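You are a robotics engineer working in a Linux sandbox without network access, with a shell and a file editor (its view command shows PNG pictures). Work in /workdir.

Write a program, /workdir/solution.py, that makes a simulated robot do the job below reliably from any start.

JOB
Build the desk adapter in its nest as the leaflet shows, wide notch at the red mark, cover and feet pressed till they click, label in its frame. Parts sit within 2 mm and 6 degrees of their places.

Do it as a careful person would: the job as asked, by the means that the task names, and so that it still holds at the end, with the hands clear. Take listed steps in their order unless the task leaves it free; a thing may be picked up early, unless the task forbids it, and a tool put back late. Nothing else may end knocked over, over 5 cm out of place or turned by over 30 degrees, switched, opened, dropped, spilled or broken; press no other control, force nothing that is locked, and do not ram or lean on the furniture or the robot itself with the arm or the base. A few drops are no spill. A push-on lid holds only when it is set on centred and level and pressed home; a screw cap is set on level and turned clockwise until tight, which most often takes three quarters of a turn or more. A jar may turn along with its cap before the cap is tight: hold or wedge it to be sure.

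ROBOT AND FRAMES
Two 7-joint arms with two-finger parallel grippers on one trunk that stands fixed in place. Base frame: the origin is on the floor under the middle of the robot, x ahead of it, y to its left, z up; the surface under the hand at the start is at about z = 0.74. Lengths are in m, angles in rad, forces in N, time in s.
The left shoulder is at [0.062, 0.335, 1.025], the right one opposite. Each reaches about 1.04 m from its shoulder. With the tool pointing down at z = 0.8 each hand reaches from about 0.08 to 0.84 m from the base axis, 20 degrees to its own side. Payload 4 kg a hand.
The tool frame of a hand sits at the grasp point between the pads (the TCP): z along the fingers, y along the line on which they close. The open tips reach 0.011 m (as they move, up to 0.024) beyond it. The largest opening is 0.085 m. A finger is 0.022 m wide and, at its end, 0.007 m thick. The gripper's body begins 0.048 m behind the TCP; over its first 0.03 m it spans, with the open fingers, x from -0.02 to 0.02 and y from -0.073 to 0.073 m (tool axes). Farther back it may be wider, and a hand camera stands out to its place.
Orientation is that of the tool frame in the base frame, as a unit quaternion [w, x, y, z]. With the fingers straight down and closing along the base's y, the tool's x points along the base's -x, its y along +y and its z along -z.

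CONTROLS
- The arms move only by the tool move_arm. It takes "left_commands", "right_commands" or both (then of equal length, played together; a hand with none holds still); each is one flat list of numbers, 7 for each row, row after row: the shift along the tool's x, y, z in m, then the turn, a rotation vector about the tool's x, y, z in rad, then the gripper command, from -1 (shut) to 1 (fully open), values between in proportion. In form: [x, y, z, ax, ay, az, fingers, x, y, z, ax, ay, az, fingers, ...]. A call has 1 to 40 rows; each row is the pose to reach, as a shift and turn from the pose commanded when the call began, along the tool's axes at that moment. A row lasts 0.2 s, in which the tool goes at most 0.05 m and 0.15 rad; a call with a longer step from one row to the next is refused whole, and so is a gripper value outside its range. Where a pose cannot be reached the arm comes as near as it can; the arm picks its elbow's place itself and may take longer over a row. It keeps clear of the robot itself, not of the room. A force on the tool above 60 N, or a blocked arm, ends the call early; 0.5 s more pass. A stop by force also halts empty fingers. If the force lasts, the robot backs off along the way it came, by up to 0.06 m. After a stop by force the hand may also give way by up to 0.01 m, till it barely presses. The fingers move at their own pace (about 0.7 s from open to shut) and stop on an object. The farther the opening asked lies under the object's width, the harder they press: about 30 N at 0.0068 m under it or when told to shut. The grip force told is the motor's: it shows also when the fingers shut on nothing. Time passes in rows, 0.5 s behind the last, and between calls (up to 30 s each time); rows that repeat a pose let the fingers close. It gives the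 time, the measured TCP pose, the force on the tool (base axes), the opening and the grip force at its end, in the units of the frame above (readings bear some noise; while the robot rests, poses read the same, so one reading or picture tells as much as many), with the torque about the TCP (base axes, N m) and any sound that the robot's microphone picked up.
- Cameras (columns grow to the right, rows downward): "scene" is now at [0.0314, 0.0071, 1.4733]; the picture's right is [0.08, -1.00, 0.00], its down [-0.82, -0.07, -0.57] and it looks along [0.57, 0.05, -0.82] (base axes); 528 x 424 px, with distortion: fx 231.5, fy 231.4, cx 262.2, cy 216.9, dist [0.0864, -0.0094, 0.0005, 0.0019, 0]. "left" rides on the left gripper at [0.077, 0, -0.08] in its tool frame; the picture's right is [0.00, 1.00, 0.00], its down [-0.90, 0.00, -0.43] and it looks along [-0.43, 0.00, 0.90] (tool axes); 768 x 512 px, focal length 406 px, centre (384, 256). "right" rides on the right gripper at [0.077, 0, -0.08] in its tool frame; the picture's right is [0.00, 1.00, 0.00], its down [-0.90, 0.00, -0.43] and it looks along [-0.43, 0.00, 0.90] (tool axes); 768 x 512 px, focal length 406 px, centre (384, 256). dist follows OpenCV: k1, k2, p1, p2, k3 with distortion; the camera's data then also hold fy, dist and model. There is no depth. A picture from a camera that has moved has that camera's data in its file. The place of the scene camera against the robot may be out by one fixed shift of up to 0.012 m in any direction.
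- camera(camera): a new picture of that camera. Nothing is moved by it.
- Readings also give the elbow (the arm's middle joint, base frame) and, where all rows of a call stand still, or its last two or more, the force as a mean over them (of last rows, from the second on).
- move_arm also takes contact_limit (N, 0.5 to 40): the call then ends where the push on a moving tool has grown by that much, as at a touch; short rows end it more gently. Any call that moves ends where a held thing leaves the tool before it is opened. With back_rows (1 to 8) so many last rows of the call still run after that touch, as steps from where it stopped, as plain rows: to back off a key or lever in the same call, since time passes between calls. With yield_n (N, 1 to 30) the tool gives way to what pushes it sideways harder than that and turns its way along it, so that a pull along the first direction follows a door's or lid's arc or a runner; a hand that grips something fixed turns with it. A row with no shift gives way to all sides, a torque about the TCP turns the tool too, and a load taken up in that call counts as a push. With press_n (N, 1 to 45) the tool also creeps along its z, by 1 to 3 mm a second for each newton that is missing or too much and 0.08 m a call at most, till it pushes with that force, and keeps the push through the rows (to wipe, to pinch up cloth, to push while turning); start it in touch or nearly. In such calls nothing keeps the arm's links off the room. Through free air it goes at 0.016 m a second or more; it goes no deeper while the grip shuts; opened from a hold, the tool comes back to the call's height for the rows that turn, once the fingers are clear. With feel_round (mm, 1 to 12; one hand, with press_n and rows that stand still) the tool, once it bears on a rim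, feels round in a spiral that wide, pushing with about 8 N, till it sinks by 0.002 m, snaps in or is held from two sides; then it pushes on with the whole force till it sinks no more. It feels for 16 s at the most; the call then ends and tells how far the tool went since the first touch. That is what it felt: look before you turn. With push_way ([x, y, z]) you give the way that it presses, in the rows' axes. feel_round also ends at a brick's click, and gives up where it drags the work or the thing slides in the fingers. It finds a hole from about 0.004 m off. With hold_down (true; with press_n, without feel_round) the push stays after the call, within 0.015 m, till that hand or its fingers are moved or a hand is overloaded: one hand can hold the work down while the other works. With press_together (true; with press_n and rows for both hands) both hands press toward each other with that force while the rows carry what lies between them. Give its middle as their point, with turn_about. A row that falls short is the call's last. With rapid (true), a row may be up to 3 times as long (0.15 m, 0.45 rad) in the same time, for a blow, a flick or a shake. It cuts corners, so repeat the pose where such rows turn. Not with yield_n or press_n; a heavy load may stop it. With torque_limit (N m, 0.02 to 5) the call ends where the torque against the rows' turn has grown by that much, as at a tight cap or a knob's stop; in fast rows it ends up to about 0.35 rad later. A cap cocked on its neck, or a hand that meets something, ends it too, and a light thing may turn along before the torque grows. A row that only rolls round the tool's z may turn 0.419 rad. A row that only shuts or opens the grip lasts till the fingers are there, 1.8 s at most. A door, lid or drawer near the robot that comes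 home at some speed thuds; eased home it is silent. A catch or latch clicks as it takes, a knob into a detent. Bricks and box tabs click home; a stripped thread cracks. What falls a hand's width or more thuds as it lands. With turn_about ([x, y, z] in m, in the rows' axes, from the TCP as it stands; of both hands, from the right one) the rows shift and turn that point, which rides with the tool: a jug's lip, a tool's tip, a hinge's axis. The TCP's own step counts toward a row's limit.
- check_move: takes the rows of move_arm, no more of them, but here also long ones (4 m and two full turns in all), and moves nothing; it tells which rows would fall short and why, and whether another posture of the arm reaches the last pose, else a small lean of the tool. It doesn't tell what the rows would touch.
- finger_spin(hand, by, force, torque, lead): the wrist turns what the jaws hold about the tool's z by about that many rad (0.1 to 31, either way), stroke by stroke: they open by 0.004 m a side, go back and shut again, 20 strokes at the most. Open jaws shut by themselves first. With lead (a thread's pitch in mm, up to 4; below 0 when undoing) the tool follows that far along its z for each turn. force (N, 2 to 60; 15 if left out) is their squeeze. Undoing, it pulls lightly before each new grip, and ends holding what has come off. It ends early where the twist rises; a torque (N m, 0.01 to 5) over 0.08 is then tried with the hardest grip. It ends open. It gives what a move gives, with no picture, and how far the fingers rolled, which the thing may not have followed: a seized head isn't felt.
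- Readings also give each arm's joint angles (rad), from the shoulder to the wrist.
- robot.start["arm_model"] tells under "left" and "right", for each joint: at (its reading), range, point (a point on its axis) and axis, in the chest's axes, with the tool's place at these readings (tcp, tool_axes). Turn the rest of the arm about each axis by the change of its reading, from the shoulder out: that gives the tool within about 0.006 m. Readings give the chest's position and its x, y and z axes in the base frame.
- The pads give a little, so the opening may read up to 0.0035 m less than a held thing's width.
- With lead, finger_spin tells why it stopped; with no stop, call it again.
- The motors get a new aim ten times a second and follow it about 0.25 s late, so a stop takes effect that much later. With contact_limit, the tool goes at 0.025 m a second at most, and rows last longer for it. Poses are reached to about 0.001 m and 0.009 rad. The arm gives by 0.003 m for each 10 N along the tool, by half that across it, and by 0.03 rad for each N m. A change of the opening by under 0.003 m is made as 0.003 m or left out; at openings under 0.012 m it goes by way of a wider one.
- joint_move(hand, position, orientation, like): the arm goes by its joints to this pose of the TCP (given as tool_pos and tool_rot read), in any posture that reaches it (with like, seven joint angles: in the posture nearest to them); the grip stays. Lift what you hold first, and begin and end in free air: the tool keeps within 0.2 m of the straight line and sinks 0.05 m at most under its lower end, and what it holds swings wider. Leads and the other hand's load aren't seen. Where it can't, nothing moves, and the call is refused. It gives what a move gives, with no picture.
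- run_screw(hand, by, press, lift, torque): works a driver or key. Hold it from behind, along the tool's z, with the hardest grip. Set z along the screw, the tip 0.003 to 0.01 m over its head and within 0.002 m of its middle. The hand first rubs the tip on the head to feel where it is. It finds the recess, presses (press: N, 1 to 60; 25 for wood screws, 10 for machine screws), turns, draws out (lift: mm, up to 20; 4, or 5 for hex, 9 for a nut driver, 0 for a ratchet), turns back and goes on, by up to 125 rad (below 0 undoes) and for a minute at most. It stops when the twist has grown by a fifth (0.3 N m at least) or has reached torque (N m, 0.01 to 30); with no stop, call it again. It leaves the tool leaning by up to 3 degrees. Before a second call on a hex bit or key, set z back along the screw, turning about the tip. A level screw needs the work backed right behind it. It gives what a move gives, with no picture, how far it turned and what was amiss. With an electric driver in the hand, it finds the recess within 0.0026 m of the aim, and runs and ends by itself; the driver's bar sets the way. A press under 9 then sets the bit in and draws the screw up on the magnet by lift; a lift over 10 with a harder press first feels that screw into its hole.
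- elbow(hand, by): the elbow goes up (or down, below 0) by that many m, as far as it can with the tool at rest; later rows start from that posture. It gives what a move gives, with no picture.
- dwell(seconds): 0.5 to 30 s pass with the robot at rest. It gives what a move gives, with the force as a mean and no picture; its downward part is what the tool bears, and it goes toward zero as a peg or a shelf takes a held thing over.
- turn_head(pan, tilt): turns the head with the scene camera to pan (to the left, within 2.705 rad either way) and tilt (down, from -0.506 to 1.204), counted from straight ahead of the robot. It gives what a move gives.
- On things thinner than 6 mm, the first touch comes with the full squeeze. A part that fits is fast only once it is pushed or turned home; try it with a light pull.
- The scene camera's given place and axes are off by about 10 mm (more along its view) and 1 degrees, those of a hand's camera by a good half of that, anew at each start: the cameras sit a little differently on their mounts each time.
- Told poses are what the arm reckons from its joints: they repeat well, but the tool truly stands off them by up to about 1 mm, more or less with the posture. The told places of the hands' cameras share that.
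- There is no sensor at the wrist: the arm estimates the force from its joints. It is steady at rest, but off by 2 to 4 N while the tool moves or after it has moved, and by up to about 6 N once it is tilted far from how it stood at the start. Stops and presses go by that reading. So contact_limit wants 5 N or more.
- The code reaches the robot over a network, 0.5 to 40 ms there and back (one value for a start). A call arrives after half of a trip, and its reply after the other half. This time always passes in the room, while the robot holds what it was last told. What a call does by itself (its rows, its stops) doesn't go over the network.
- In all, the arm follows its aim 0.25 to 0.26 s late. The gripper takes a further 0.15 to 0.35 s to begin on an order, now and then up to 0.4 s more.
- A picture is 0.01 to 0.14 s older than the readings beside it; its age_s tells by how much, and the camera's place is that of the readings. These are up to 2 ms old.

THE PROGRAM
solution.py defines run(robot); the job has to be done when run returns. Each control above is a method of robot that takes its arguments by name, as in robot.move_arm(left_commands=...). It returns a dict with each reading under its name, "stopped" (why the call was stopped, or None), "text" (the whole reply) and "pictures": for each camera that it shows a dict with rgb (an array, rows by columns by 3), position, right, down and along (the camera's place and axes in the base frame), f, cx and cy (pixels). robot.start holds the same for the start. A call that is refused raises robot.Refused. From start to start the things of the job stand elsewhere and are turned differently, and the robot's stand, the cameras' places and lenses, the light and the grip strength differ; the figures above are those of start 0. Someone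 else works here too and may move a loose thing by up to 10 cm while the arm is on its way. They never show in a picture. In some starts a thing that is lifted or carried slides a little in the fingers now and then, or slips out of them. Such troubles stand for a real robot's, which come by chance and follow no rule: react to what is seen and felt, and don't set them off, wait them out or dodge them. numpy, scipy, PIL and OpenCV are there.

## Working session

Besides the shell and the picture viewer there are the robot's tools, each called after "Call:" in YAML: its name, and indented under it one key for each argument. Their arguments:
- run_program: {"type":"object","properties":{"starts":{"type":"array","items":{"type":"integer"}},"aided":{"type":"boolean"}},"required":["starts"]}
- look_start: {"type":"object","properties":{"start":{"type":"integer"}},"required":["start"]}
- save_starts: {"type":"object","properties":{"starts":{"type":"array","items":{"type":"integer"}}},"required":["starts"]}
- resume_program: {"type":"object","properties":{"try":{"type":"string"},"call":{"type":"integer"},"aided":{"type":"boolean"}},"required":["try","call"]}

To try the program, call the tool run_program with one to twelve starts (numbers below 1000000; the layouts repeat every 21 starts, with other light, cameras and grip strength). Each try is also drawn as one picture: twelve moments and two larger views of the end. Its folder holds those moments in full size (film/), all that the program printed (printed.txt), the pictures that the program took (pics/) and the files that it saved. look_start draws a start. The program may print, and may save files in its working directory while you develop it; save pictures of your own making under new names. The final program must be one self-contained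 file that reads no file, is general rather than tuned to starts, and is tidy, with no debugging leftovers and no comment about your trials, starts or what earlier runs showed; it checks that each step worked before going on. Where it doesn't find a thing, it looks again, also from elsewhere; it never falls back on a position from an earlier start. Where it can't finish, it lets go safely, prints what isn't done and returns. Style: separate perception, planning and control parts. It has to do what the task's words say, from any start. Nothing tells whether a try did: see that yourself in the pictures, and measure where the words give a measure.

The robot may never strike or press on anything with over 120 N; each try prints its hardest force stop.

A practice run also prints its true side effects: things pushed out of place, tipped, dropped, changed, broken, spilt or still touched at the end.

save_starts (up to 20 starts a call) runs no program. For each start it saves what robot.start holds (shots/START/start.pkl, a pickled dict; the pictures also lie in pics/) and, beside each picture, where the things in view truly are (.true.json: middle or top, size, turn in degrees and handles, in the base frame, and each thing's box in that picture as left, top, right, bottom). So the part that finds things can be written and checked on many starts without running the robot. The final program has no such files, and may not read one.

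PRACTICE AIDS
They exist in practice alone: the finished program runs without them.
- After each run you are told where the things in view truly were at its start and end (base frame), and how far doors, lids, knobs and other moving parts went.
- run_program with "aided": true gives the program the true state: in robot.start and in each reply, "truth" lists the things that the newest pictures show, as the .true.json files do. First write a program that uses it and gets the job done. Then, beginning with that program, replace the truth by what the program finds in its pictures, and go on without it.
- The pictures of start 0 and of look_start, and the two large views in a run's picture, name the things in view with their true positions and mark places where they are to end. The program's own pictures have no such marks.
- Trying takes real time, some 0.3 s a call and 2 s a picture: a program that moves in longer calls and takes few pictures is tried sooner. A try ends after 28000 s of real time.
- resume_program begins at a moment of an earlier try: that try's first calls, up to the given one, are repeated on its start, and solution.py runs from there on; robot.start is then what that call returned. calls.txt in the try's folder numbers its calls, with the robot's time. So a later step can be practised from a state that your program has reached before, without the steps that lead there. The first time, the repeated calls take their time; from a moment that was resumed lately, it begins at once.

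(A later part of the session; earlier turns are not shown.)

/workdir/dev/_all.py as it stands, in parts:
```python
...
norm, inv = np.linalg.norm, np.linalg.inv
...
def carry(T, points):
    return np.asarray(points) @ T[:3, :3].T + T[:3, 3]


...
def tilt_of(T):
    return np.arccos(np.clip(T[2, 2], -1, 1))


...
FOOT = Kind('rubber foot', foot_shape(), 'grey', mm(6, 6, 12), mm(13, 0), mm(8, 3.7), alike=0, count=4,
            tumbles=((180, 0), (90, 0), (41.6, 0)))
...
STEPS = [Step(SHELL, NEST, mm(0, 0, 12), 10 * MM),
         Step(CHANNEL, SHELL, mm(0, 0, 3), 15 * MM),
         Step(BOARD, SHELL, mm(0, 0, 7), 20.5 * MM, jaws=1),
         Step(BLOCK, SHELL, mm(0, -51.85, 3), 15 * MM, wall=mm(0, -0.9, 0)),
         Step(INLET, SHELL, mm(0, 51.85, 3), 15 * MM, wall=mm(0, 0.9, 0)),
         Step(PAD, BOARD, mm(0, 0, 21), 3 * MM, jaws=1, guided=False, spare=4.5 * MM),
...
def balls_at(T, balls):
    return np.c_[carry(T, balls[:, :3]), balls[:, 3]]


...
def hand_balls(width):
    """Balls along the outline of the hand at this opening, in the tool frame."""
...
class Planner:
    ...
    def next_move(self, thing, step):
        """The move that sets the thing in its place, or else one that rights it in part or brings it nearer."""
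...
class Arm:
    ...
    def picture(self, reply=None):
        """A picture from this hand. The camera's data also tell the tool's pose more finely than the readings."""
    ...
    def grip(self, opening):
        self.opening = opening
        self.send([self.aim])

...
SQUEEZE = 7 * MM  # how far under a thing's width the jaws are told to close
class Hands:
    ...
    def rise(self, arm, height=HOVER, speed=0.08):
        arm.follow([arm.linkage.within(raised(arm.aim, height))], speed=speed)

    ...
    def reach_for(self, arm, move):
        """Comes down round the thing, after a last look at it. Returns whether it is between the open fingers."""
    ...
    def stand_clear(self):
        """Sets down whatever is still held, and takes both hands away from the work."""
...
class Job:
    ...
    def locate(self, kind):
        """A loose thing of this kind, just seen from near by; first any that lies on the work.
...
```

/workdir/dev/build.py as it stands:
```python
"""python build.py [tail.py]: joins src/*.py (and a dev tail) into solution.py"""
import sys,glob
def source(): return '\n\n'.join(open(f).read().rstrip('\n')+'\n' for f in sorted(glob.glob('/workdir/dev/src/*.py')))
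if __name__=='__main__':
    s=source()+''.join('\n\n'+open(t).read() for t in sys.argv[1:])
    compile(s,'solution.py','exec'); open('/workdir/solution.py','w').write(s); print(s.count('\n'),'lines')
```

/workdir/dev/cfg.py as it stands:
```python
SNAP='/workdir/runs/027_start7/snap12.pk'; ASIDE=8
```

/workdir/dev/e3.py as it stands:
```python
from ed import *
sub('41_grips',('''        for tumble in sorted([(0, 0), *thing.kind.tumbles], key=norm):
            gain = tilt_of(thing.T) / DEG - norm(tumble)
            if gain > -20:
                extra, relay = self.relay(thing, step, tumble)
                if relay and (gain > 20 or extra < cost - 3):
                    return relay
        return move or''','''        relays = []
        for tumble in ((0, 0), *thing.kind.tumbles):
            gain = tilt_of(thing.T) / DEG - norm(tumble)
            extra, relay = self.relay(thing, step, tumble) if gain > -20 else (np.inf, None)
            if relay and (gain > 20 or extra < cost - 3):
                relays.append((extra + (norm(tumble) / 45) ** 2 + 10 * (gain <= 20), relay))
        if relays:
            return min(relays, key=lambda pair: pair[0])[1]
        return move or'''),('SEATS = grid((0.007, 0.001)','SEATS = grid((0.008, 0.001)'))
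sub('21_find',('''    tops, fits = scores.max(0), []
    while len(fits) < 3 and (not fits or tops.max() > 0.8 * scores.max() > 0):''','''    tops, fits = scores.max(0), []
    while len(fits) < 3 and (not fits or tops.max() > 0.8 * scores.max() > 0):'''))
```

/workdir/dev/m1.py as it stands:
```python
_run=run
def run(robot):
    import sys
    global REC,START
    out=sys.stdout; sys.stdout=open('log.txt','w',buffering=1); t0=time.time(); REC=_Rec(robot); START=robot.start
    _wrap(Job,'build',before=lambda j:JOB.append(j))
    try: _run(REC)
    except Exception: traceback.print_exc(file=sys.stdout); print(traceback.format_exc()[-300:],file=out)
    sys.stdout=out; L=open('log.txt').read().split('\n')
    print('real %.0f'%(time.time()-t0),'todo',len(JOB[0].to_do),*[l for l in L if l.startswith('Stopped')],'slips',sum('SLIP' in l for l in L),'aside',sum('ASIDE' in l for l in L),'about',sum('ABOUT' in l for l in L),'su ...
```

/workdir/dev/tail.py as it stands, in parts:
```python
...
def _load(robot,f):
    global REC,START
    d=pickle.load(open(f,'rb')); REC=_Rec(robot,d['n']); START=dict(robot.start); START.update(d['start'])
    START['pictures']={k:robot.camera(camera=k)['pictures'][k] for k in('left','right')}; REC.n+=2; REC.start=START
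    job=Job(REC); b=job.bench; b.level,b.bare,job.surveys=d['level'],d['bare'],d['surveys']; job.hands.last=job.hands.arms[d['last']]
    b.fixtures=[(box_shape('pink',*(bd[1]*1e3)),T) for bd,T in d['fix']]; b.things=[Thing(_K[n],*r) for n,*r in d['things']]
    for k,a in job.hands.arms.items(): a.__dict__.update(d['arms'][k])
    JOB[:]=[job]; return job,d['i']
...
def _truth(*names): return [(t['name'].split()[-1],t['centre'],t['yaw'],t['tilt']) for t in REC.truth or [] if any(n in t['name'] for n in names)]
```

```bash
cd /workdir/dev; sed -i "s/sub('41_grips'/sub('41_grips.py'/; s/sub('21_find'/sub('21_find.py'/" e3.py; python e3.py; time python t_plan.py 4 10 17; W=170 ./lg.sh 31.88 540 760 | grep -v -E 'probe|TANGLED' | head -70
```

```text
4 t15 shel R0 | chan L0 | boar L0 | bloc L-8 | inle R8 | pad L0 | can R0 | cove L0 | foot L8 | foot R50/-40o6> L20/-28> L22/-20 | foot L0 | foot L0
10 t16 shel R0 | chan R0 | boar R0 | bloc L0 | inle R0 | pad L8 | can R0 | cove R0 | foot R8 | foot L50/-40> L20/-28> R22/-20 | foot L0 | foot L0
17 t26 shel R8 | chan R8 | boar L0 | bloc R0 | inle R-8> L8 | pad L0 | can R15 | cove L0 | foot L8 | foot R15 | foot R50/-40> L20/-28> L22/-20 | foot L0
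 548 1031 close True foot [462.6 -0.7 741.2] y-89 t42 s0.7 m0.08
 548 1031 plan ('left', 'final', 'lean 22/-20 roll -0 head -158 open 16')
 554 1041 held m0.5 [-0.5 -0.0 0.6 0. 0.1 -0.] marks 79
 555 1042 pick True w 12.4 foot [462.1 -0.0 755.8] y-90 t42 s0.7 m0.08
 556 1046 INJECT f=0.4 in nest [42. -104. 54.]
 557 1047 SLIP foot [504.7 43.4 793.2] y-162 t31 s0.7 m0.08
 560 1050 ABOUT True foot [661.5 174.0 739.8] y-4 t0 s0.6 m1.00; foot [479.5 27.6 752.1] y147 t180 s0.9 m0.10
 564 1058 close True foot [478.8 26.6 752.2] y-74 t180 s0.8 m0.08
 564 1058 plan ('right', 'relay', 'lean 50/-40 roll 0 head 90 open 16')
 571 1082 held m0.5 [0.3 -0.0 0.1 0.0 -0.0 0.0] marks 53
 572 1083 pick True w 12.1 foot [479.1 28.1 767.4] y24 t180 s0.8 m0.08
 #573 {}  the held thing left the tool
 573 1086 SLIP foot [465.7 14.7 791.2] y6 t103 s0.8 m0.08
 576 1090 ABOUT True foot [661.5 174.0 739.8] y-4 t0 s0.6 m1.00; foot [458.9 6.2 752.1] y-52 t180 s0.8 m0.08
 590 1114 survey nest [609.2 85.2 738.8] y-90 t0 s0.8 m0.22; feeder [507.5 371.3 738.3] y-81 t0 s0.8 m0.10; foot [458.6 5.5 740.0] y1 t0 s0.7 m1.00; foot [664.0 176.2 739
 594 1122 close True foot [458.6 6.4 752.3] y-104 t180 s0.8 m0.08
 594 1122 plan ('left', 'relay', 'lean 50/-40 roll -0 head 90 open 16')
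 601 1143 held m0.4 [0.5 0.7 -0.0 0.0 -0.0 0.0] marks 37
 #602 {}  the held thing left the tool
 602 1144 SLIP foot [459.5 6.5 763.6] y162 t180 s0.8 m0.08
 605 1148 ABOUT True foot [664.0 176.2 739.8] y1 t0 s0.7 m1.00; foot [459.8 7.8 752.1] y70 t180 s0.8 m0.05
 609 1154 close True foot [462.6 5.4 739.6] y-180 t0 s0.7 m0.11
 609 1154 plan ('left', 'final', 'lean 0/-0 roll -0 head -0 open 16')
 615 1161 held m0.4 [-0.2 -0.2 0.7 0.0 0.2 0.] marks 55
 616 1163 pick True w 12.4 foot [461.5 5.7 754.8] y-179 t0 s0.7 m0.11
 618 1166 miss [-1.9 -0.3 18.2 -0.1 -0.0 0.] lag [-0.5 -0.8 -1.1] k0.9 base [0.1 -0.6 -0.0]
 620 1167 miss [0.1 -0.0 9.7 -0.2 0.0 -0.] lag [-0.6 -0.8 -0.8] k0.8 base [0.2 -0.6 -0.1]
 #621 {'contact_limit': 7}  touch
 622 1170 miss [0.2 -0.6 2.5 -0.2 0. 0.] lag [-0.1 0.1 -0.0] k0.8 base [0.2 -0.6 -0.0]
 624 1172 SLID m0.5 [-1.0 0.1 -3.3 -0. 1. -0.] marks 70
 624 1172 miss [0.5 -0.4 1.9 1.3 -0.2 -0.] lag [0.3 -0.0 0.0] k0.2 base [0.5 0.4 0.0]
 626 1173 miss [0.6 -0.3 1.9 1.3 -0.2 0.] lag [0.2 0.0 3.] k0.9 base [0.5 0.4 0.0]
 628 1176 set_in False click False
 628 1176 ASIDE
 638 1199 close True foot [657.7 182.4 746.4] y50 t90 s0.8 m0.10
 638 1199 plan ('left', 'ROUGH', 'lean 22/22 roll -0 head 0 open 7')
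 645 1224 pick False w 5.9 foot [656.9 180.3 746.4] y52 t90 s0.8 m0.10
 649 1230 close True foot [670.8 169.9 752.1] y44 t180 s0.7 m0.08
 649 1230 plan ('left', 'ROUGH', 'lean 15/15 roll 0 head 30 open 7')
 656 1263 pick True w 3.7 foot [670.6 170.9 765.5] y-85 t180 s0.7 m0.08
 664 1274 ABOUT True foot [474.7 -24.7 740.0] y-0 t0 s0.7 m0.11; foot [430.8 -10.0 752.0] y55 t180 s0.8 m0.04
 668 1281 close True foot [432.0 -11.9 752.0] y-9 t180 s0.8 m0.18
 668 1281 plan ('left', 'relay', 'lean 50/-40 roll -0 head 90 open 16')
 675 1304 pick False w 12.4 foot [430.3 -10.1 752.1] y123 t180 s0.8 m0.18
 686 1320 survey nest [609.7 84.0 739.7] y-90 t0 s0.8 m0.22; feeder [501.8 373.8 739.9] y10 t0 s0.7 m0.00; foot [431.8 -10.2 740.0] y-0 t0 s0.8 m1.00; foot [475.3 -26.1 7
 690 1329 close True foot [431.3 -9. 752.4] y-166 t180 s0.8 m0.08
 690 1329 plan ('left', 'relay', 'lean 50/-40 roll 0 head 90 open 16')
 698 1356 pick False w 12.7 foot [430.9 -10.6 752.6] y-141 t180 s0.8 m0.08
 702 1363 close True foot [439.1 -9.8 752.4] y3 t180 s0.8 m0.10
 702 1363 plan ('left', 'relay', 'lean 50/-40 roll 0 head 90 open 16')
 704 1379 UNFOLD True left [-0.37, 0.14, -0.009, 1.881, 0.002, 1.121, 0.365]
 710 1390 held m0.5 [-0.6 -0.0 0.2 -0. 0.0 -0.] marks 45
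 711 1391 pick True w 12.1 foot [436.6 -9.2 766.3] y31 t180 s0.8 m0.10
 #715 {'contact_limit': 5}  touch
 719 1414 UNFOLD True left [-0.422, 0.145, -0.065, 1.878, 0.007, 1.122, 0.349]
 723 1422 close True foot [476.1 -26.6 752.0] y178 t180 s0.8 m0.13
 723 1422 plan ('left', 'relay', 'lean 50/-40 roll -0 head 90 open 16')
 730 1445 pick False w 11.5 foot [473.9 -25.4 752.1] y-45 t180 s0.8 m0.13
 734 1452 close True foot [481.7 -24.6 752.0] y-159 t180 s0.8 m0.10
 734 1452 plan ('left', 'relay', 'lean 50/-40 roll 0 head 90 open 16')
 741 1472 pick False w 12.4 foot [479.6 -23.6 752.1] y147 t180 s0.8 m0.10
 745 1479 close True foot [505.6 -9.3 745.4] y-51 t96 s0.7 m0.10
 745 1479 plan ('left', 'relay', 'lean 26/-28 roll -0 head 90 open 16')
 751 1495 held m0.3 [0.2 0.1 -0.3 -0.0 -0. 0.0] marks 56
 752 1497 pick True w 12.4 foot [507.1 -7.7 761.1] y-49 t96 s0.7 m0.10
Stopped: the rubber foot could not be set in. Not done: rubber foot, rubber foot, label.
real	0m58.693s
user	0m53.363s
sys	0m0.216s
```

```bash
cd /workdir/dev; grep -n -A14 'def foot_shape' src/11_models.py; cat src/60_arm.py src/13_room.py; W=200 ./lg.sh 31.88 668 690 | head -20
```

```text
161:def foot_shape():
162-    s = Shape(0.6)
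163-    s.rod((0, 0, 3.9), (0, 0, 10.5), 6.47)
164-    s.rod((0, 0, 0), (0, 0, 3.9), 1.8, tag=END)
165-    s.block((-3.8, -3.8, 4), (3.8, 3.8, 12))
166-    s.ring((0, 0, 0), 1.8, tag=END)
167-    s.ring((0, 0, 3.9), 6.47)
168-    s.ring((0, 0, 10.5), 6.47)
169-    s.ring((0, 0, 12), 5.48, tag=END)
170-    s.paint('grey', (-5, -5, 12), (5, 5, 12), 4, EZ)
171-    s.paint('grey', (-5, -5, 4), (5, 5, 4), 4, -EZ)
172-    for a in np.arange(12) * np.pi / 6:
173-        x, y = 6.5 * np.cos(a), 6.5 * np.sin(a)
174-        s.paint('grey', (x, y, 4), (x, y, 10.5), 2, (np.cos(a), np.sin(a), 0))
175-    return s.done()
# ========================================================================================= Control


class Slipped(Exception):
    """The held thing has left the fingers."""

    def __init__(self, arm, thing):
        super().__init__(f'the {thing.kind.name} slipped out of the fingers')
        self.arm, self.thing = arm, thing


class Arm:
    """One arm: the pose last commanded (`aim`), its readings, what it holds (`load`), and its moves."""

    def __init__(self, robot, side):
        self.robot, self.side = robot, side
        self.linkage = Linkage(robot.start, side)
        self.offset, self.opening, self.mount = np.zeros(3), WIDEST, MOUNT
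        self.load, self.clicked = None, False
        self.read(robot.start)
        self.first_picture = self.picture(robot.start)
        self.aim = self.pose

    def calibrate(self, pictures):
        """Finds the camera's true place on the hand from the fingers in these pictures, and corrects them."""
        steps = [step_between(MOUNT, mount) for mount in map(camera_mount, pictures) if mount is not None]
        if steps:
            self.mount = stepped(MOUNT, np.median(steps, 0))
        for picture in pictures:
            picture.pose = picture.tool @ self.mount
        return bool(steps)

    def read(self, reply):
        w, x, y, z = reply[self.side + '_tool_rot']
        point = np.array(reply[self.side + '_tool_pos']) + self.offset
        self.stands_at(frame(point, Rotation.from_quat([x, y, z, w]).as_matrix()))
        self.width, self.force = reply[self.side + '_width'], np.array(reply[self.side + '_wrist_force'])
        self.joints, self.elbow = reply[self.side + '_joint angles'], np.array(reply[self.side + '_elbow'])
        self.roll = (self.joints[4] + self.joints[6]) * self.linkage.sense
        self.stopped = reply['stopped']
        self.clicked |= bool(re.search('heard:.*(snap|click)', reply['text']))

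    def picture(self, reply=None):
        """A picture from this hand. The camera's data also tell the tool's pose more finely than the readings."""
        data = (reply or self.robot.camera(camera=self.side))['pictures'][self.side]
        u, _, vt = np.linalg.svd(np.stack([data['right'], data['down'], data['along']], 1))
        tool = frame(data['position'], u @ vt) @ inv(MOUNT)
        self.offset = self.offset + tool[:3, 3] - self.pose[:3, 3]
        self.stands_at(tool)
        return Picture(data, tool, self.mount, self.width)

    def stands_at(self, pose):
        self.pose = pose
        if self.load:
            self.load.thing.T = pose @ self.load.pose

    @property
    def tangled(self):
        """Whether the elbow has sunk or the wrist has turned over, so that the arm can't reach what it should."""
        return self.elbow[2] < self.linkage.elbow(self.pose)[2] - 0.08 or abs(self.joints[4]) > 1.9

    def holds(self, width):
        """Whether the opening is that of a thing of this width, given that the pads give a little."""
        return abs(self.width - width + 1.5 * MM) < 3.5 * MM

    def send(self, poses, **options):
        """One call of move_arm. Returns whether the arm came to the last pose."""
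        order = float(np.clip(2 * self.opening / WIDEST - 1, -1, 1))
        rows = [float(value) for T in poses for value in (*step_between(self.aim, T), order)]
        self.read(self.robot.move_arm(**{self.side + '_commands': rows}, **options))
        distance, angle = gap_between(self.pose, poses[-1])
        there = not self.stopped and distance < 4 * MM and angle < 0.04
        self.aim = poses[-1] if there and 'press_n' not in options else self.pose
        if self.load and ('left the tool' in (self.stopped or '') or not self.holds(self.load.width)):
            lost, self.load = self.load.thing, None
            raise Slipped(self, lost)
        return there

    def follow(self, way, speed=0.22, spin=0.7, **options):
        """Goes through these poses at up to `speed` m/s and `spin` rad/s, easing in and out."""
        way = [self.aim, *way]
        effort = [max(d / (0.2 * speed), a / (0.2 * spin), 1e-6) for d, a in map(gap_between, way, way[1:])]
        marks = np.r_[0, np.cumsum(effort)]
        count = int(np.ceil(marks[-1])) + 1
        while True:
            paces = np.minimum(np.minimum(np.arange(1, count + 1), np.arange(count, 0, -1) - 0.6) / 2.5, 1.0)
            if paces.sum() >= marks[-1]:
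                break
            count += 1
        places = np.interp(np.cumsum(paces) * marks[-1] / paces.sum(), marks, np.arange(len(way)))
        rows = [blend(way[k], way[k + 1], s - k) for s in places for k in [min(int(s), len(way) - 2)]]
        while rows:
            many = next((k for k, T in enumerate(rows[:40]) if gap_between(self.aim, T)[1] > 2.9), 40)
            if not self.send(rows[:many], **options):
                return False
            rows = rows[many:]
        return True

    def unfold(self, T):
        """Goes to T by the joints, ending with the elbow up. Only for free air."""
        x, y, z, w = Rotation.from_matrix(T[:3, :3]).as_quat().tolist()
        try:
            self.read(self.robot.joint_move(hand=self.side, position=T[:3, 3].tolist(), orientation=[w, x, y, z],
                                            like=self.linkage.angles(T)))
        except self.robot.Refused:
            return False
        self.aim = self.pose
        return not self.stopped

    def probe(self, way, limit=6.0, speed=0.015):
        """Goes slowly through these poses, stopping at a touch. Returns whether it got to the last untouched."""
        rows = []
        for A, B in zip([self.aim, *way], way):
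            distance, angle = gap_between(A, B)
            count = int(np.clip(np.ceil(max(distance / (0.2 * speed), angle / 0.03)), 1, 40 // len(way)))
            rows += [blend(A, B, (k + 1) / count) for k in range(count)]
        return self.send(rows, contact_limit=limit)

    @property
    def lag(self):
        """How far the tool stands off the pose commanded, as a step in its own axes."""
        return step_between(self.pose, self.aim)

    def grip(self, opening):
        self.opening = opening
        self.send([self.aim])

    def rest(self, rows=2):
        self.send([self.aim] * rows)

    def push(self, force, **options):
        """Pushes straight down with this force for a moment."""
        self.send([self.aim] * 8, press_n=force, push_way=(-self.aim[2, :3]).tolist(), **options)

    def feel_in(self, wide, force):
        """Feels round, `wide` mm at most, for the way down, and pushes on with this force."""
        self.send([self.aim] * 2, press_n=force, feel_round=wide, push_way=(-self.aim[2, :3]).tolist())
def clearance(balls, solids, rough=False):
    """The least room between balls (x, y, z, radius) and solids (shape, pose), up to 30 mm."""
    least = 30 * MM
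    for shape, T in solids:
        local = (balls[:, :3] - T[:3, 3]) @ T[:3, :3]
        room = norm(local - np.clip(local, *shape.bounds), axis=1) - balls[:, 3]
        near = room < least
        if near.any() and len(shape.boxes) > 1 and not rough:
            local = local[near, None]
            room = norm(local - np.clip(local, shape.boxes[:, 0], shape.boxes[:, 1]), axis=2) - balls[near, 3:]
        least = min(least, room.min())
    return least


def balls_at(T, balls):
    return np.c_[carry(T, balls[:, :3]), balls[:, 3]]


@lru_cache(64)
def hand_balls(width):
    """Balls along the outline of the hand at this opening, in the tool frame."""
    w, end = width / MM / 2, tip_beyond(width) / MM + 1
    pad = [(11, end - 37), (11, end - 5.1), (9.5, end - 1.5), (5.8, end), (0, end)]
    chains = [([(x, w + depth, z) for x, z in pad], 0, 3) for depth in (0.2, 3.4, 6.8)]
    chains += [([(0, w + 11, end - 16), (5, w + 11, end - 16), (5, w + 11, end - 37)], 3, 5),
               ([(8, w + 11, end - 40), (8, w + 26, end - 59), (8, 57 + w / 7, -70 - w / 2)], 9, 8),
               ([(14, w + 7, end - 52), (14, 13, -84)], 9, 8)]
    balls = [(sx * x, sy * y, z, radius) for path, radius, spacing in chains for a, b in zip(path, path[1:])
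             for x, y, z in np.linspace(a, b, int(norm(np.subtract(a, b)) / spacing) + 2) for sx, sy in QUADRANTS]
    balls += [(77, y, -92, 30) for y in (-12, 12)] + [(50, 0, z, 45) for z in (-150, -200)]
    balls += [(0, 0, z, 50) for z in range(-120, -340, -30)]
    return np.unique(np.round(balls, 3), axis=0) * MM


@lru_cache(16)
def shape_balls(shape):
    """Points all through the box that holds a shape."""
    axes = [np.linspace(low, high, int((high - low) / (10 * MM)) + 2) for low, high in shape.bounds.T]
    return np.array(list(itertools.product(*axes, [0.0])))
 668 1281 close True foot [432.0 -11.9 752.0] y-9 t180 s0.8 m0.18
 668 1281 plan ('left', 'relay', 'lean 50/-40 roll -0 head 90 open 16')
 672 1300 probe True F [-1.2 0.5 -0.1] end [0.7 0.2 -0.6]
 675 1304 pick False w 12.4 foot [430.3 -10.1 752.1] y123 t180 s0.8 m0.18
 686 1320 survey nest [609.7 84.0 739.7] y-90 t0 s0.8 m0.22; feeder [501.8 373.8 739.9] y10 t0 s0.7 m0.00; foot [431.8 -10.2 740.0] y-0 t0 s0.8 m1.00; foot [475.3 -26.1 740.0] y-0 t0 s0.8 m1.00
 690 1329 close True foot [431.3 -9. 752.4] y-166 t180 s0.8 m0.08
 690 1329 plan ('left', 'relay', 'lean 50/-40 roll 0 head 90 open 16')
```

```bash
cd /workdir/dev; cat x_label5.py cfg.py tail.py; ls /workdir/runs | tail -30; grep -n "STEP" /workdir/runs/026_start3/log.txt
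```

```text
def run(robot):
    import sys
    out=sys.stdout; sys.stdout=open('log.txt','w',buffering=1)
    job,i=_load(robot,SNAP); Labelling.ASIDE=ASIDE*MM
    try: job.stick_label()
    except GaveUp as e: print(e)
    sys.stdout=out; print(*[l[:110] for l in open('log.txt').read().split('\n') if ' L pin' in l or 'inspect' in l],sep='\n')
SNAP='/workdir/runs/027_start7/snap12.pk'; ASIDE=8
# ---- dev tail: logging, snapshots
import pickle,copyreg,functools,time,os,traceback,glob
np.set_printoptions(precision=2,suppress=True,linewidth=200)
_K={k.name:k for k in globals().copy().values() if isinstance(k,Kind)}
class _Rec:
    def __init__(s,r,n=0): s._r,s.n,s.start,s.Refused,s.last,s.truth,s.np=r,n,r.start,r.Refused,r.start,r.start.get('truth'),0
    def __getattr__(s,k):
        f=getattr(s._r,k)
        def g(**kw):
            s.n+=1; r=f(**kw); s.last=r if 'clock' in r else s.last
            if r.get('truth'): s.truth=r['truth']
            ex=[l for l in r['text'].split('\n') if l.strip() and not l.startswith(('left_','right_','clock','chest','head '))and k!='camera']
            ex=[l for l in ex if not l.startswith(_QUIET)]
            if ex or r['stopped']: print('      #%d %s %s'%(s.n,{a:b for a,b in kw.items() if 'commands' not in a and a not in('push_way','like','orientation','position')},' | '.join(ex)[:330] or r['stopped']))
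            return r
        return g
_QUIET=('left joints allow','right joints allow')
def _log(*a): print('%4d %5.0f'%(REC.n,REC.last['clock']),*a)
def _st(s): return np.r_[s[:3]*1e3,s[3:]/DEG]
def _wrap(o,name,after=None,before=None):
    f=o[name] if isinstance(o,dict) else getattr(o,name)
    def g(*a,**k):
        if before: before(*a,**k)
        r=f(*a,**k)
        if after: after(r,*a,**k)
        return r
    o.__setitem__(name,g) if isinstance(o,dict) else setattr(o,name,g)
def _th(t): return '%s %s y%.0f t%.0f s%.2f m%.2f'%(t.kind.name.split()[-1],t.T[:3,3]*1e3,yaw_of(t.T)/DEG,tilt_of(t.T)/DEG,t.score,t.margin)
def _pic(r,arm,reply=None):
    r.n=REC.n
    with open('p%04d.pk'%REC.n if reply is None else 'p0000%s.pk'%arm.side,'wb') as f:
        pickle.dump(dict(jpg=cv2.imencode('.png',r.rgb)[1],f=r.f,c=r.centre+0.5,tool=r.tool,mount=arm.mount,width=arm.width,side=arm.side,things=[(t.kind.name,t.T,t.built) for t in JOB[0].bench.things] if JOB else []),f)
JOB=[]
def _save(job,i):
    b=job.bench
    pickle.dump(dict(n=REC.n,i=i,level=b.level,bare=b.bare,fix=[(s.bounds,T) for s,T in b.fixtures],things=[(t.kind.name,t.T,t.score,t.margin,t.built) for t in b.things],surveys=job.surveys,last=job.hands.last.side,
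        arms={k:dict(mount=a.mount,aim=a.aim,offset=a.offset,opening=a.opening) for k,a in job.hands.arms.items()},start={k:v for k,v in START.items() if k in('arm_model','chest position')}),open('snap%02d.pk'%i,'wb'))
def _load(robot,f):
    global REC,START
    d=pickle.load(open(f,'rb')); REC=_Rec(robot,d['n']); START=dict(robot.start); START.update(d['start'])
    START['pictures']={k:robot.camera(camera=k)['pictures'][k] for k in('left','right')}; REC.n+=2; REC.start=START
    job=Job(REC); b=job.bench; b.level,b.bare,job.surveys=d['level'],d['bare'],d['surveys']; job.hands.last=job.hands.arms[d['last']]
    b.fixtures=[(box_shape('pink',*(bd[1]*1e3)),T) for bd,T in d['fix']]; b.things=[Thing(_K[n],*r) for n,*r in d['things']]
    for k,a in job.hands.arms.items(): a.__dict__.update(d['arms'][k])
    JOB[:]=[job]; return job,d['i']
def _begin(robot):
    global REC,START
    REC=_Rec(robot); START=robot.start; job=Job(REC); JOB[:]=[job]; return job
def _truth(*names): return [(t['name'].split()[-1],t['centre'],t['yaw'],t['tilt']) for t in REC.truth or [] if any(n in t['name'] for n in names)]
022_start0
023_start0
024_start2
025_start1
025_start11
025_start17
025_start20
025_start3
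025_start4
026_start1
026_start17
026_start3
026_start5
026_start6
026_start8
027_start12
027_start13
027_start15
027_start2
027_start7
027_start9
028_start7
029_start7
030_start7
031_start42
031_start52
031_start53
031_start56
031_start58
031_start88
4:  14    25 === STEP 0 lower shell
28:  59   124 === STEP 1 shield channel
53: 107   195 === STEP 2 circuit board
66: 128   228 === STEP 3 output block
84: 161   272 === STEP 4 inlet
96: 181   301 === STEP 5 thermal pad
109: 200   324 === STEP 6 shield can
121: 219   351 === STEP 7 cover
136: 243   387 === STEP 8 rubber foot
154: 271   429 === STEP 9 rubber foot
167: 292   454 === STEP 10 rubber foot
186: 321   494 === STEP 11 rubber foot
```

```bash
cd /workdir/dev; cat > x_inv.py <<'EOF'
def run(robot):
    import sys
    out=sys.stdout; sys.stdout=open('log.txt','w',buffering=1)
    job,i=_load(robot,SNAP); h=job.hands; R=[]
    def tr(p):
        c=[t for t in _truth('foot')]
        return min(c,key=lambda t:norm(np.array(t[1])-p)) if c else None
    for k in range(NN):
        try:
            t=job.locate(FOOT)
            if tilt_of(t.T)<2: R.append('not inverted'); break
            m=h.planner.next_move(t,STEPS[i]); arm=h.arms[m.side]
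            if not h.reach_for(arm,m): R.append('no reach'); continue
            arm.picture(); a=tr(t.middle); tips=balls_at(arm.pose,hand_balls(round(m.width,3)))[:,2].min()
            arm.grip(m.width-SQUEEZE); w=arm.width; arm.picture(); b=tr(t.middle)
            f=lambda q: q and (carry(inv(arm.pose),np.array(q[1]))*1e3).round(1)
            R.append('%s w%.1f tips%.1f est%s true%s after%s plan%s'%(m.side[0],w*1e3,tips*1e3,f((0,t.middle)),f(a),f(b),(carry(inv(m.take),t.middle)*1e3).round(1)))
            arm.grip(m.opening); h.rise(arm); t.fallen=True
        except GaveUp as e: R.append(str(e)); break
    h.stand_clear()
    sys.stdout=out; print(*R,sep='\n')
EOF
echo "SNAP='/workdir/runs/026_start3/snap11.pk'; NN=6" > cfg.py; python build.py tail.py hooks.py cfg.py x_inv.py
```

```text
2519 lines
```

Call:
resume_program:
  try: "026_start3"
  call: 321
  aided: true

```text
start 3: the program ran to its end; ended at 764 s after 101 calls; force stops 0; side effects: none; picture: runs/032_start3/film.png
truly, at the start (base frame, m): lower shell middle [0.794, -0.209, 0.749], turned -165.0 degrees; shield channel middle [0.785, 0.043, 0.752], turned -93.0 degrees; finished circuit board middle [0.494, -0.148, 0.75], turned -49.0 degrees; grey inlet middle [0.56, -0.244, 0.752], turned -147.0 degrees; orange output block middle [0.795, -0.063, 0.752], turned -53.0 degrees; blue thermal pad middle [0.664, 0.248, 0.759], turned -97.0 degrees; copper shield can middle [0.474, 0.045, 0.752], turned -161.0 degrees; rating label middle [0.47, 0.345, 0.816], turned -80.0 degrees; desk adapter cover middle [0.488, 0.196, 0.75], turned 174.0 degrees; rubber foot middle [0.528, 0.029, 0.746], turned 110.0 degrees; rubber foot middle [0.589, 0.007, 0.746],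 turned -43.0 degrees; rubber foot middle [0.563, 0.114, 0.746], turned 119.0 degrees; label feeder middle [0.524, 0.355, 0.777], turned -80.0 degrees; small parts holder middle [0.669, 0.293, 0.749], turned -97.0 degrees; mains inlet middle [0.582, 0.508, 0.758], turned -90.0 degrees
truly, at the end (base frame, m): lower shell middle [0.661, 0.085, 0.761], turned -90.0 degrees; rating label middle [0.47, 0.345, 0.816], turned -80.0 degrees; desk adapter cover middle [0.661, 0.085, 0.78], turned -90.0 degrees; rubber foot middle [0.617, 0.364, 0.746], turned -40.0 degrees; label feeder middle [0.524, 0.355, 0.777], turned -80.0 degrees; mains inlet middle [0.582, 0.508, 0.758], turned -90.0 degrees; blue film capacitor middle [0.582, 0.598, 0.757], turned -90.0 degrees; brown capacitor middle [0.646, 0.521, 0.764], turned -90.0 degrees; pink parts holder middle [0.65, 0.553, 0.745], turned -90.0 degrees; yellow transformer middle [0.712, 0.515, 0.762], turned -90.0 degrees; small parts holder middle [0.669, 0.293, 0.749], turned -97.0 degrees; heat sink middle [0.712, 0.595, 0.762], turned -90.0 degrees
l w12.2 tips738.5 est[-0.5 -0.1 17.7] true[-2.4  0.6 17.9] after[-2.4  0.6 17.9] plan[ 0.   0.  19.8]
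l w12.2 tips738.3 est[-0.3 -0.1 17.8] true[-2.2  1.2 17.9] after[-2.2  1.2 17.9] plan[ 0.   0.  19.8]
l w12.2 tips738.2 est[-0.4  0.6 17.6] true[-2.4  2.  18. ] after[-2.4  1.  18. ] plan[ 0.   0.  19.8]
l w12.2 tips738.9 est[-1.6  0.1 19.6] true[-3.2  1.4 20.2] after[-3.2  1.4 20.2] plan[-0.3  0.  21.1]
l w12.2 tips738.1 est[-0.3  0.2 17.6] true[-2.   1.5 17.8] after[-2.   1.5 16.8] plan[ 0.   0.  19.8]
l w12.2 tips738.2 est[-0.6 -0.2 17.9] true[-2.5  1.2 18.1] after[-2.5  1.2 18.1] plan[ 0.   0.  19.8]
```

```bash
cd /workdir/dev; python build.py tail.py hooks.py m1.py
```

```text
2505 lines
```

Call:
run_program:
  starts: [60,61,62,45,73,74,109,75]

```text
start 60: the program ran to its end; ended at 1107 s after 462 calls; force stops 0; side effects: none; picture: runs/033_start60/film.png
truly, at the start (base frame, m): lower shell middle [0.706, -0.059, 0.749], turned -36.0 degrees; shield channel middle [0.525, -0.211, 0.752], turned -153.0 degrees; finished circuit board middle [0.682, -0.211, 0.75], turned -100.0 degrees; grey inlet middle [0.48, 0.045, 0.752], turned -28.0 degrees; orange output block middle [0.691, -0.281, 0.752], turned 114.0 degrees; blue thermal pad middle [0.742, 0.193, 0.759], turned -94.0 degrees; copper shield can middle [0.79, 0.102, 0.752], turned -175.0 degrees; rating label middle [0.502, 0.372, 0.816], turned -92.0 degrees; desk adapter cover middle [0.538, 0.226, 0.75], turned -122.0 degrees; rubber foot middle [0.494, 0.143, 0.746], turned -61.0 degrees; rubber foot middle [0.783, 0.346, 0.746], turned -63.0 degrees; rubber foot middle [0.673, 0.152, 0.746], turned -137.0 degrees; rubber foot middle [0.688, 0.355, 0.746], turned -77.0 degrees; label feeder middle [0.557, 0.37, 0.777], turned -92.0 degrees; mains inlet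 middle [0.582, 0.508, 0.758], turned -90.0 degrees; green capacitor middle [0.582, 0.553, 0.76], turned -90.0 degrees
truly, at the end (base frame, m): lower shell middle [0.661, 0.084, 0.761], turned -90.0 degrees; grey inlet middle [0.714, 0.085, 0.767], turned -90.0 degrees; rating label middle [0.661, 0.085, 0.791], turned -91.0 degrees; desk adapter cover middle [0.661, 0.084, 0.78], turned -90.0 degrees; rubber foot middle [0.612, 0.065, 0.793], turned -151.0 degrees; rubber foot middle [0.71, 0.103, 0.793], turned -128.0 degrees; rubber foot middle [0.71, 0.065, 0.793], turned -127.0 degrees; rubber foot middle [0.612, 0.103, 0.793], turned -169.0 degrees; label feeder middle [0.557, 0.37, 0.777], turned -92.0 degrees; mains inlet middle [0.582, 0.508, 0.758], turned -90.0 degrees; brown capacitor middle [0.646, 0.521, 0.764], turned -90.0 degrees; pink parts holder middle [0.65, 0.553, 0.745], turned -90.0 degrees; yellow transformer middle [0.712, 0.515, 0.762], turned -90.0 degrees; heat sink middle [0.712, 0.595, 0.762], turned -90.0 degrees
real 2672 todo 0 slips 1 aside 1 about 6 surveys 2

start 61: the simulator could not run this start; take another

start 62: the program ran to its end; ended at 647 s after 395 calls; force stops 0; side effects: none; picture: runs/033_start62/film.png
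truly, at the start (base frame, m): lower shell middle [0.457, -0.08, 0.749], turned 179.0 degrees; shield channel middle [0.712, -0.194, 0.752], turned -24.0 degrees; finished circuit board middle [0.587, -0.129, 0.75], turned -119.0 degrees; grey inlet middle [0.488, -0.215, 0.752], turned -31.0 degrees; orange output block middle [0.514, -0.275, 0.752], turned -75.0 degrees; blue thermal pad middle [0.715, 0.095, 0.759], turned -90.0 degrees; copper shield can middle [0.45, -0.33, 0.752], turned 86.0 degrees; rating label middle [0.519, 0.273, 0.816], turned -83.0 degrees; desk adapter cover middle [0.433, 0.126, 0.75], turned -61.0 degrees; rubber foot middle [0.551, 0.182, 0.746], turned 8.0 degrees; rubber foot middle [0.589, 0.065, 0.746], turned -39.0 degrees; rubber foot middle [0.6, 0.111, 0.746], turned 174.0 degrees; label feeder middle [0.573, 0.279, 0.777], turned -83.0 degrees; small parts holder middle [0.715, 0.14, 0.749], turned -90.0 degrees; mains inlet middle [0.532, 0.408, 0.758], turned -90.0 degrees; leaflet middle [0.894, -0.02, 0.873], turned -91.0 degrees
truly, at the end (base frame, m): lower shell middle [0.611, -0.016, 0.761], turned -90.0 degrees; grey inlet middle [0.664, -0.015, 0.767], turned -90.0 degrees; rating label middle [0.612, -0.016, 0.791], turned -89.0 degrees; desk adapter cover middle [0.611, -0.016, 0.78], turned -90.0 degrees; rubber foot middle [0.66, 0.003, 0.793], turned 62.0 degrees; rubber foot middle [0.562, 0.003, 0.793], turned -80.0 degrees; rubber foot middle [0.562, -0.035, 0.793], turned 123.0 degrees; rubber foot middle [0.66, -0.035, 0.793], turned -166.0 degrees; green capacitor middle [0.532, 0.453, 0.76], turned -90.0 degrees; mains inlet middle [0.532, 0.408, 0.758], turned -90.0 degrees; blue film capacitor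 middle [0.532, 0.498, 0.757], turned -90.0 degrees; brown capacitor middle [0.596, 0.421, 0.764], turned -90.0 degrees; green capacitor middle [0.596, 0.501, 0.76], turned -90.0 degrees; pink parts holder middle [0.6, 0.453, 0.745], turned -90.0 degrees; label feeder middle [0.57, 0.282, 0.777], turned -86.0 degrees; yellow transformer middle [0.662, 0.415, 0.762], turned -90.0 degrees
real 1789 todo 0 slips 1 aside 0 about 2 surveys 2

start 45: the program ran to its end; ended at 947 s after 474 calls; force stops 0; side effects: none; picture: runs/033_start45/film.png
truly, at the start (base frame, m): lower shell middle [0.794, -0.209, 0.749], turned -165.0 degrees; shield channel middle [0.785, 0.043, 0.752], turned -93.0 degrees; finished circuit board middle [0.494, -0.148, 0.75], turned -49.0 degrees; grey inlet middle [0.56, -0.244, 0.752], turned -147.0 degrees; orange output block middle [0.795, -0.063, 0.752], turned -53.0 degrees; blue thermal pad middle [0.664, 0.248, 0.759], turned -97.0 degrees; copper shield can middle [0.474, 0.045, 0.752], turned -161.0 degrees; rating label middle [0.47, 0.345, 0.816], turned -80.0 degrees; desk adapter cover middle [0.488, 0.196, 0.75], turned 174.0 degrees; rubber foot middle [0.528, 0.029, 0.746], turned 110.0 degrees; rubber foot middle [0.589, 0.007, 0.746], turned -43.0 degrees; rubber foot middle [0.563, 0.114, 0.746], turned 119.0 degrees; label feeder middle [0.524, 0.355, 0.777], turned -80.0 degrees; small parts holder middle [0.669, 0.293, 0.749], turned -97.0 degrees; mains inlet middle [0.582, 0.508, 0.758], turned -90.0 degrees; brown capacitor middle [0.646, 0.521, 0.764], turned -90.0 degrees
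truly, at the end (base frame, m): lower shell middle [0.661, 0.085, 0.761], turned -90.0 degrees; grey inlet middle [0.714, 0.085, 0.767], turned -90.0 degrees; rating label middle [0.662, 0.085, 0.791], turned -89.0 degrees; desk adapter cover middle [0.661, 0.085, 0.78], turned -90.0 degrees; rubber foot middle [0.612, 0.104, 0.793], turned 13.0 degrees; rubber foot middle [0.71, 0.104, 0.793], turned -158.0 degrees; rubber foot middle [0.612, 0.066, 0.793], turned 10.0 degrees; rubber foot middle [0.71, 0.066, 0.793], turned -175.0 degrees; label feeder middle [0.524, 0.355, 0.777], turned -80.0 degrees; mains inlet middle [0.582, 0.508, 0.758], turned -90.0 degrees; green capacitor middle [0.582, 0.553, 0.76], turned -90.0 degrees; brown capacitor middle [0.646, 0.521, 0.764], turned -90.0 degrees; pink parts holder middle [0.65, 0.553, 0.745], turned -90.0 degrees; green capacitor middle [0.646, 0.601, 0.76], turned -90.0 degrees; yellow transformer middle [0.712, 0.515, 0.762], turned -90.0 degrees; small parts holder middle [0.669, 0.293, 0.749], turned -97.0 degrees
real 2354 todo 0 slips 0 aside 0 about 2 surveys 1

start 73: the program ran to its end; ended at 673 s after 398 calls; force stops 0; side effects: none; picture: runs/033_start73/film.png
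truly, at the start (base frame, m): lower shell middle [0.525, -0.196, 0.749], turned -51.0 degrees; shield channel middle [0.613, -0.366, 0.752], turned -176.0 degrees; finished circuit board middle [0.539, -0.352, 0.75], turned -10.0 degrees; grey inlet middle [0.657, -0.258, 0.752], turned 21.0 degrees; orange output block middle [0.455, -0.051, 0.752], turned -178.0 degrees; blue thermal pad middle [0.715, 0.095, 0.759], turned -90.0 degrees; copper shield can middle [0.712, -0.145, 0.752], turned -111.0 degrees; rating label middle [0.456, 0.235, 0.816], turned -72.0 degrees; desk adapter cover middle [0.45, 0.089, 0.75], turned 63.0 degrees; rubber foot middle [0.604, 0.144, 0.746], turned -68.0 degrees; rubber foot middle [0.502, 0.001, 0.746], turned -10.0 degrees; rubber foot middle [0.627, 0.212, 0.746], turned 104.0 degrees; label feeder middle [0.509, 0.253, 0.777], turned -72.0 degrees; small parts holder middle [0.715, 0.14, 0.749], turned -90.0 degrees; mains inlet middle [0.532, 0.408, 0.758], turned -90.0 degrees; brown capacitor middle [0.596, 0.421, 0.764], turned -90.0 degrees
truly, at the end (base frame, m): lower shell middle [0.611, -0.015, 0.761], turned -90.0 degrees; grey inlet middle [0.664, -0.015, 0.767], turned -90.0 degrees; rating label middle [0.611, -0.015, 0.791], turned -89.0 degrees; desk adapter cover middle [0.611, -0.015, 0.78], turned -90.0 degrees; rubber foot middle [0.562, 0.004, 0.793], turned -166.0 degrees; rubber foot middle [0.562, -0.034, 0.793], turned -125.0 degrees; rubber foot middle [0.66, -0.034, 0.793], turned -56.0 degrees; rubber foot middle [0.66, 0.004, 0.793], turned -8.0 degrees; green capacitor middle [0.532, 0.453, 0.76], turned -90.0 degrees; mains inlet middle [0.532, 0.408, 0.758], turned -90.0 degrees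; blue film capacitor middle [0.532, 0.498, 0.757], turned -90.0 degrees; brown capacitor middle [0.596, 0.421, 0.764], turned -90.0 degrees; label feeder middle [0.509, 0.253, 0.777], turned -72.0 degrees; green capacitor middle [0.596, 0.501, 0.76], turned -90.0 degrees; pink parts holder middle [0.6, 0.453, 0.745], turned -90.0 degrees; yellow transformer middle [0.662, 0.415, 0.762], turned -90.0 degrees
real 1889 todo 0 slips 0 aside 0 about 0 surveys 1

start 74: the program ran to its end; ended at 782 s after 414 calls; force stops 0; side effects: none; picture: runs/033_start74/film.png
truly, at the start (base frame, m): lower shell middle [0.587, -0.045, 0.749], turned -54.0 degrees; shield channel middle [0.473, 0.163, 0.752], turned -8.0 degrees; finished circuit board middle [0.446, 0.033, 0.75], turned 76.0 degrees; grey inlet middle [0.727, 0.047, 0.752], turned -73.0 degrees; orange output block middle [0.531, -0.166, 0.752], turned -78.0 degrees; blue thermal pad middle [0.717, 0.25, 0.759], turned -100.0 degrees; copper shield can middle [0.699, -0.029, 0.752], turned -27.0 degrees; rating label middle [0.497, 0.401, 0.816], turned -74.0 degrees; desk adapter cover middle [0.488, 0.257, 0.75], turned -89.0 degrees; rubber foot middle [0.67, 0.392, 0.746], turned 71.0 degrees; rubber foot middle [0.782, 0.414, 0.746], turned -25.0 degrees; rubber foot middle [0.595, 0.215, 0.746], turned -98.0 degrees; rubber foot middle [0.725, 0.199, 0.746], turned -93.0 degrees; label feeder middle [0.55, 0.416, 0.777], turned -74.0 degrees; small parts holder middle [0.725, 0.294, 0.749], turned -100.0 degrees; mains inlet middle [0.532, 0.558, 0.758], turned -90.0 degrees
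truly, at the end (base frame, m): lower shell middle [0.611, 0.135, 0.761], turned -90.0 degrees; grey inlet middle [0.664, 0.135, 0.767], turned -90.0 degrees; rating label middle [0.612, 0.135, 0.791], turned -89.0 degrees; desk adapter cover middle [0.611, 0.135, 0.78], turned -90.0 degrees; rubber foot middle [0.66, 0.154, 0.793], turned -70.0 degrees; rubber foot middle [0.562, 0.154, 0.793], turned 1.0 degrees; rubber foot middle [0.562, 0.116, 0.793], turned -171.0 degrees; rubber foot middle [0.66, 0.116, 0.793], turned 174.0 degrees; label feeder middle [0.55, 0.416, 0.777], turned -74.0 degrees; mains inlet middle [0.532, 0.558, 0.758], turned -90.0 degrees; green capacitor middle [0.532, 0.603, 0.76], turned -90.0 degrees; brown capacitor middle [0.596, 0.571, 0.764], turned -90.0 degrees; blue film capacitor middle [0.532, 0.648, 0.757], turned -90.0 degrees; pink parts holder middle [0.6, 0.603, 0.745], turned -90.0 degrees; yellow transformer middle [0.662, 0.565, 0.762], turned -90.0 degrees; heat sink middle [0.662, 0.645, 0.762], turned -90.0 degrees
real 2031 todo 0 slips 0 aside 1 about 0 surveys 1

start 109: the program ran to its end; ended at 966 s after 440 calls; force stops 0; side effects: none; picture: runs/033_start109/film.png
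truly, at the start (base frame, m): lower shell middle [0.61, -0.178, 0.749], turned 4.0 degrees; shield channel middle [0.417, 0.028, 0.752], turned -98.0 degrees; finished circuit board middle [0.564, 0.23, 0.75], turned -100.0 degrees; grey inlet middle [0.542, -0.219, 0.752], turned 40.0 degrees; orange output block middle [0.741, 0.05, 0.752], turned 94.0 degrees; blue thermal pad middle [0.715, 0.195, 0.759], turned -90.0 degrees; copper shield can middle [0.688, -0.154, 0.752], turned 57.0 degrees; rating label middle [0.45, 0.361, 0.816], turned -80.0 degrees; desk adapter cover middle [0.447, 0.142, 0.75], turned 170.0 degrees; rubber foot middle [0.751, 0.131, 0.746], turned 126.0 degrees; rubber foot middle [0.718, 0.055, 0.746], turned -25.0 degrees; rubber foot middle [0.71, 0.357, 0.746], turned -58.0 degrees; rubber foot middle [0.646, 0.171, 0.746], turned -174.0 degrees; label feeder middle [0.504, 0.37, 0.777], turned -80.0 degrees; small parts holder middle [0.715, 0.24, 0.749], turned -90.0 degrees; mains inlet middle [0.532, 0.508, 0.758], turned -90.0 degrees
truly, at the end (base frame, m): lower shell middle [0.611, 0.085, 0.761], turned -90.0 degrees; grey inlet middle [0.665, 0.085, 0.767], turned -90.0 degrees; rating label middle [0.611, 0.084, 0.791], turned -91.0 degrees; desk adapter cover middle [0.611, 0.085, 0.78], turned -90.0 degrees; rubber foot middle [0.66, 0.066, 0.793], turned -8.0 degrees; rubber foot middle [0.562, 0.066, 0.793], turned -34.0 degrees; rubber foot middle [0.562, 0.104, 0.793], turned -152.0 degrees; rubber foot middle [0.66, 0.104, 0.793], turned -175.0 degrees; label feeder middle [0.504, 0.37, 0.777], turned -80.0 degrees; mains inlet middle [0.532, 0.508, 0.758], turned -90.0 degrees; brown capacitor middle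 [0.596, 0.521, 0.764], turned -90.0 degrees; pink parts holder middle [0.6, 0.553, 0.745], turned -90.0 degrees; yellow transformer middle [0.662, 0.515, 0.762], turned -90.0 degrees; heat sink middle [0.662, 0.595, 0.762], turned -90.0 degrees
real 2311 todo 0 slips 1 aside 0 about 1 surveys 1

start 75: the program ran to its end; ended at 2751 s after 1032 calls; force stops 0; side effects: desk label is still touched; picture: runs/033_start75/film.png
truly, at the start (base frame, m): lower shell middle [0.373, -0.097, 0.749], turned 169.0 degrees; shield channel middle [0.622, -0.113, 0.752], turned 92.0 degrees; finished circuit board middle [0.676, -0.011, 0.75], turned -144.0 degrees; grey inlet middle [0.484, 0.024, 0.752], turned 99.0 degrees; orange output block middle [0.763, -0.027, 0.752], turned -66.0 degrees; blue thermal pad middle [0.709, 0.278, 0.759], turned -57.0 degrees; copper shield can middle [0.468, -0.045, 0.752], turned -138.0 degrees; rating label middle [0.471, 0.388, 0.816], turned -90.0 degrees; desk adapter cover middle [0.505, 0.236, 0.75], turned 89.0 degrees; rubber foot middle [0.59, 0.28, 0.746], turned -83.0 degrees; rubber foot middle [0.43, 0.402, 0.746], turned -138.0 degrees; rubber foot middle [0.445, 0.175, 0.746], turned -133.0 degrees; rubber foot middle [0.73, 0.066, 0.746], turned 164.0 degrees; label feeder middle [0.526, 0.388, 0.777], turned -90.0 degrees; small parts holder middle [0.684, 0.316, 0.749], turned -57.0 degrees
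truly, at the end (base frame, m): lower shell middle [0.611, 0.135, 0.761], turned -90.0 degrees; rating label middle [0.399, 0.449, 0.971], turned -98.0 degrees; desk adapter cover middle [0.611, 0.135, 0.78], turned -90.0 degrees; label feeder middle [0.526, 0.388, 0.777], turned -90.0 degrees; mains inlet middle [0.532, 0.558, 0.758], turned -90.0 degrees; brown capacitor middle [0.596, 0.571, 0.764], turned -90.0 degrees; pink parts holder middle [0.6, 0.603, 0.745], turned -90.0 degrees; yellow transformer middle [0.662, 0.565, 0.762], turned -90.0 degrees; heat sink middle [0.662, 0.645, 0.762], turned -90.0 degrees; small parts holder middle [0.684, 0.316, 0.749], turned -57.0 degrees
real 4883 todo 2 Stopped: the rubber foot could not be set in. Not done: rubber foot, label. slips 4 aside 0 about 19 surveys 5
```

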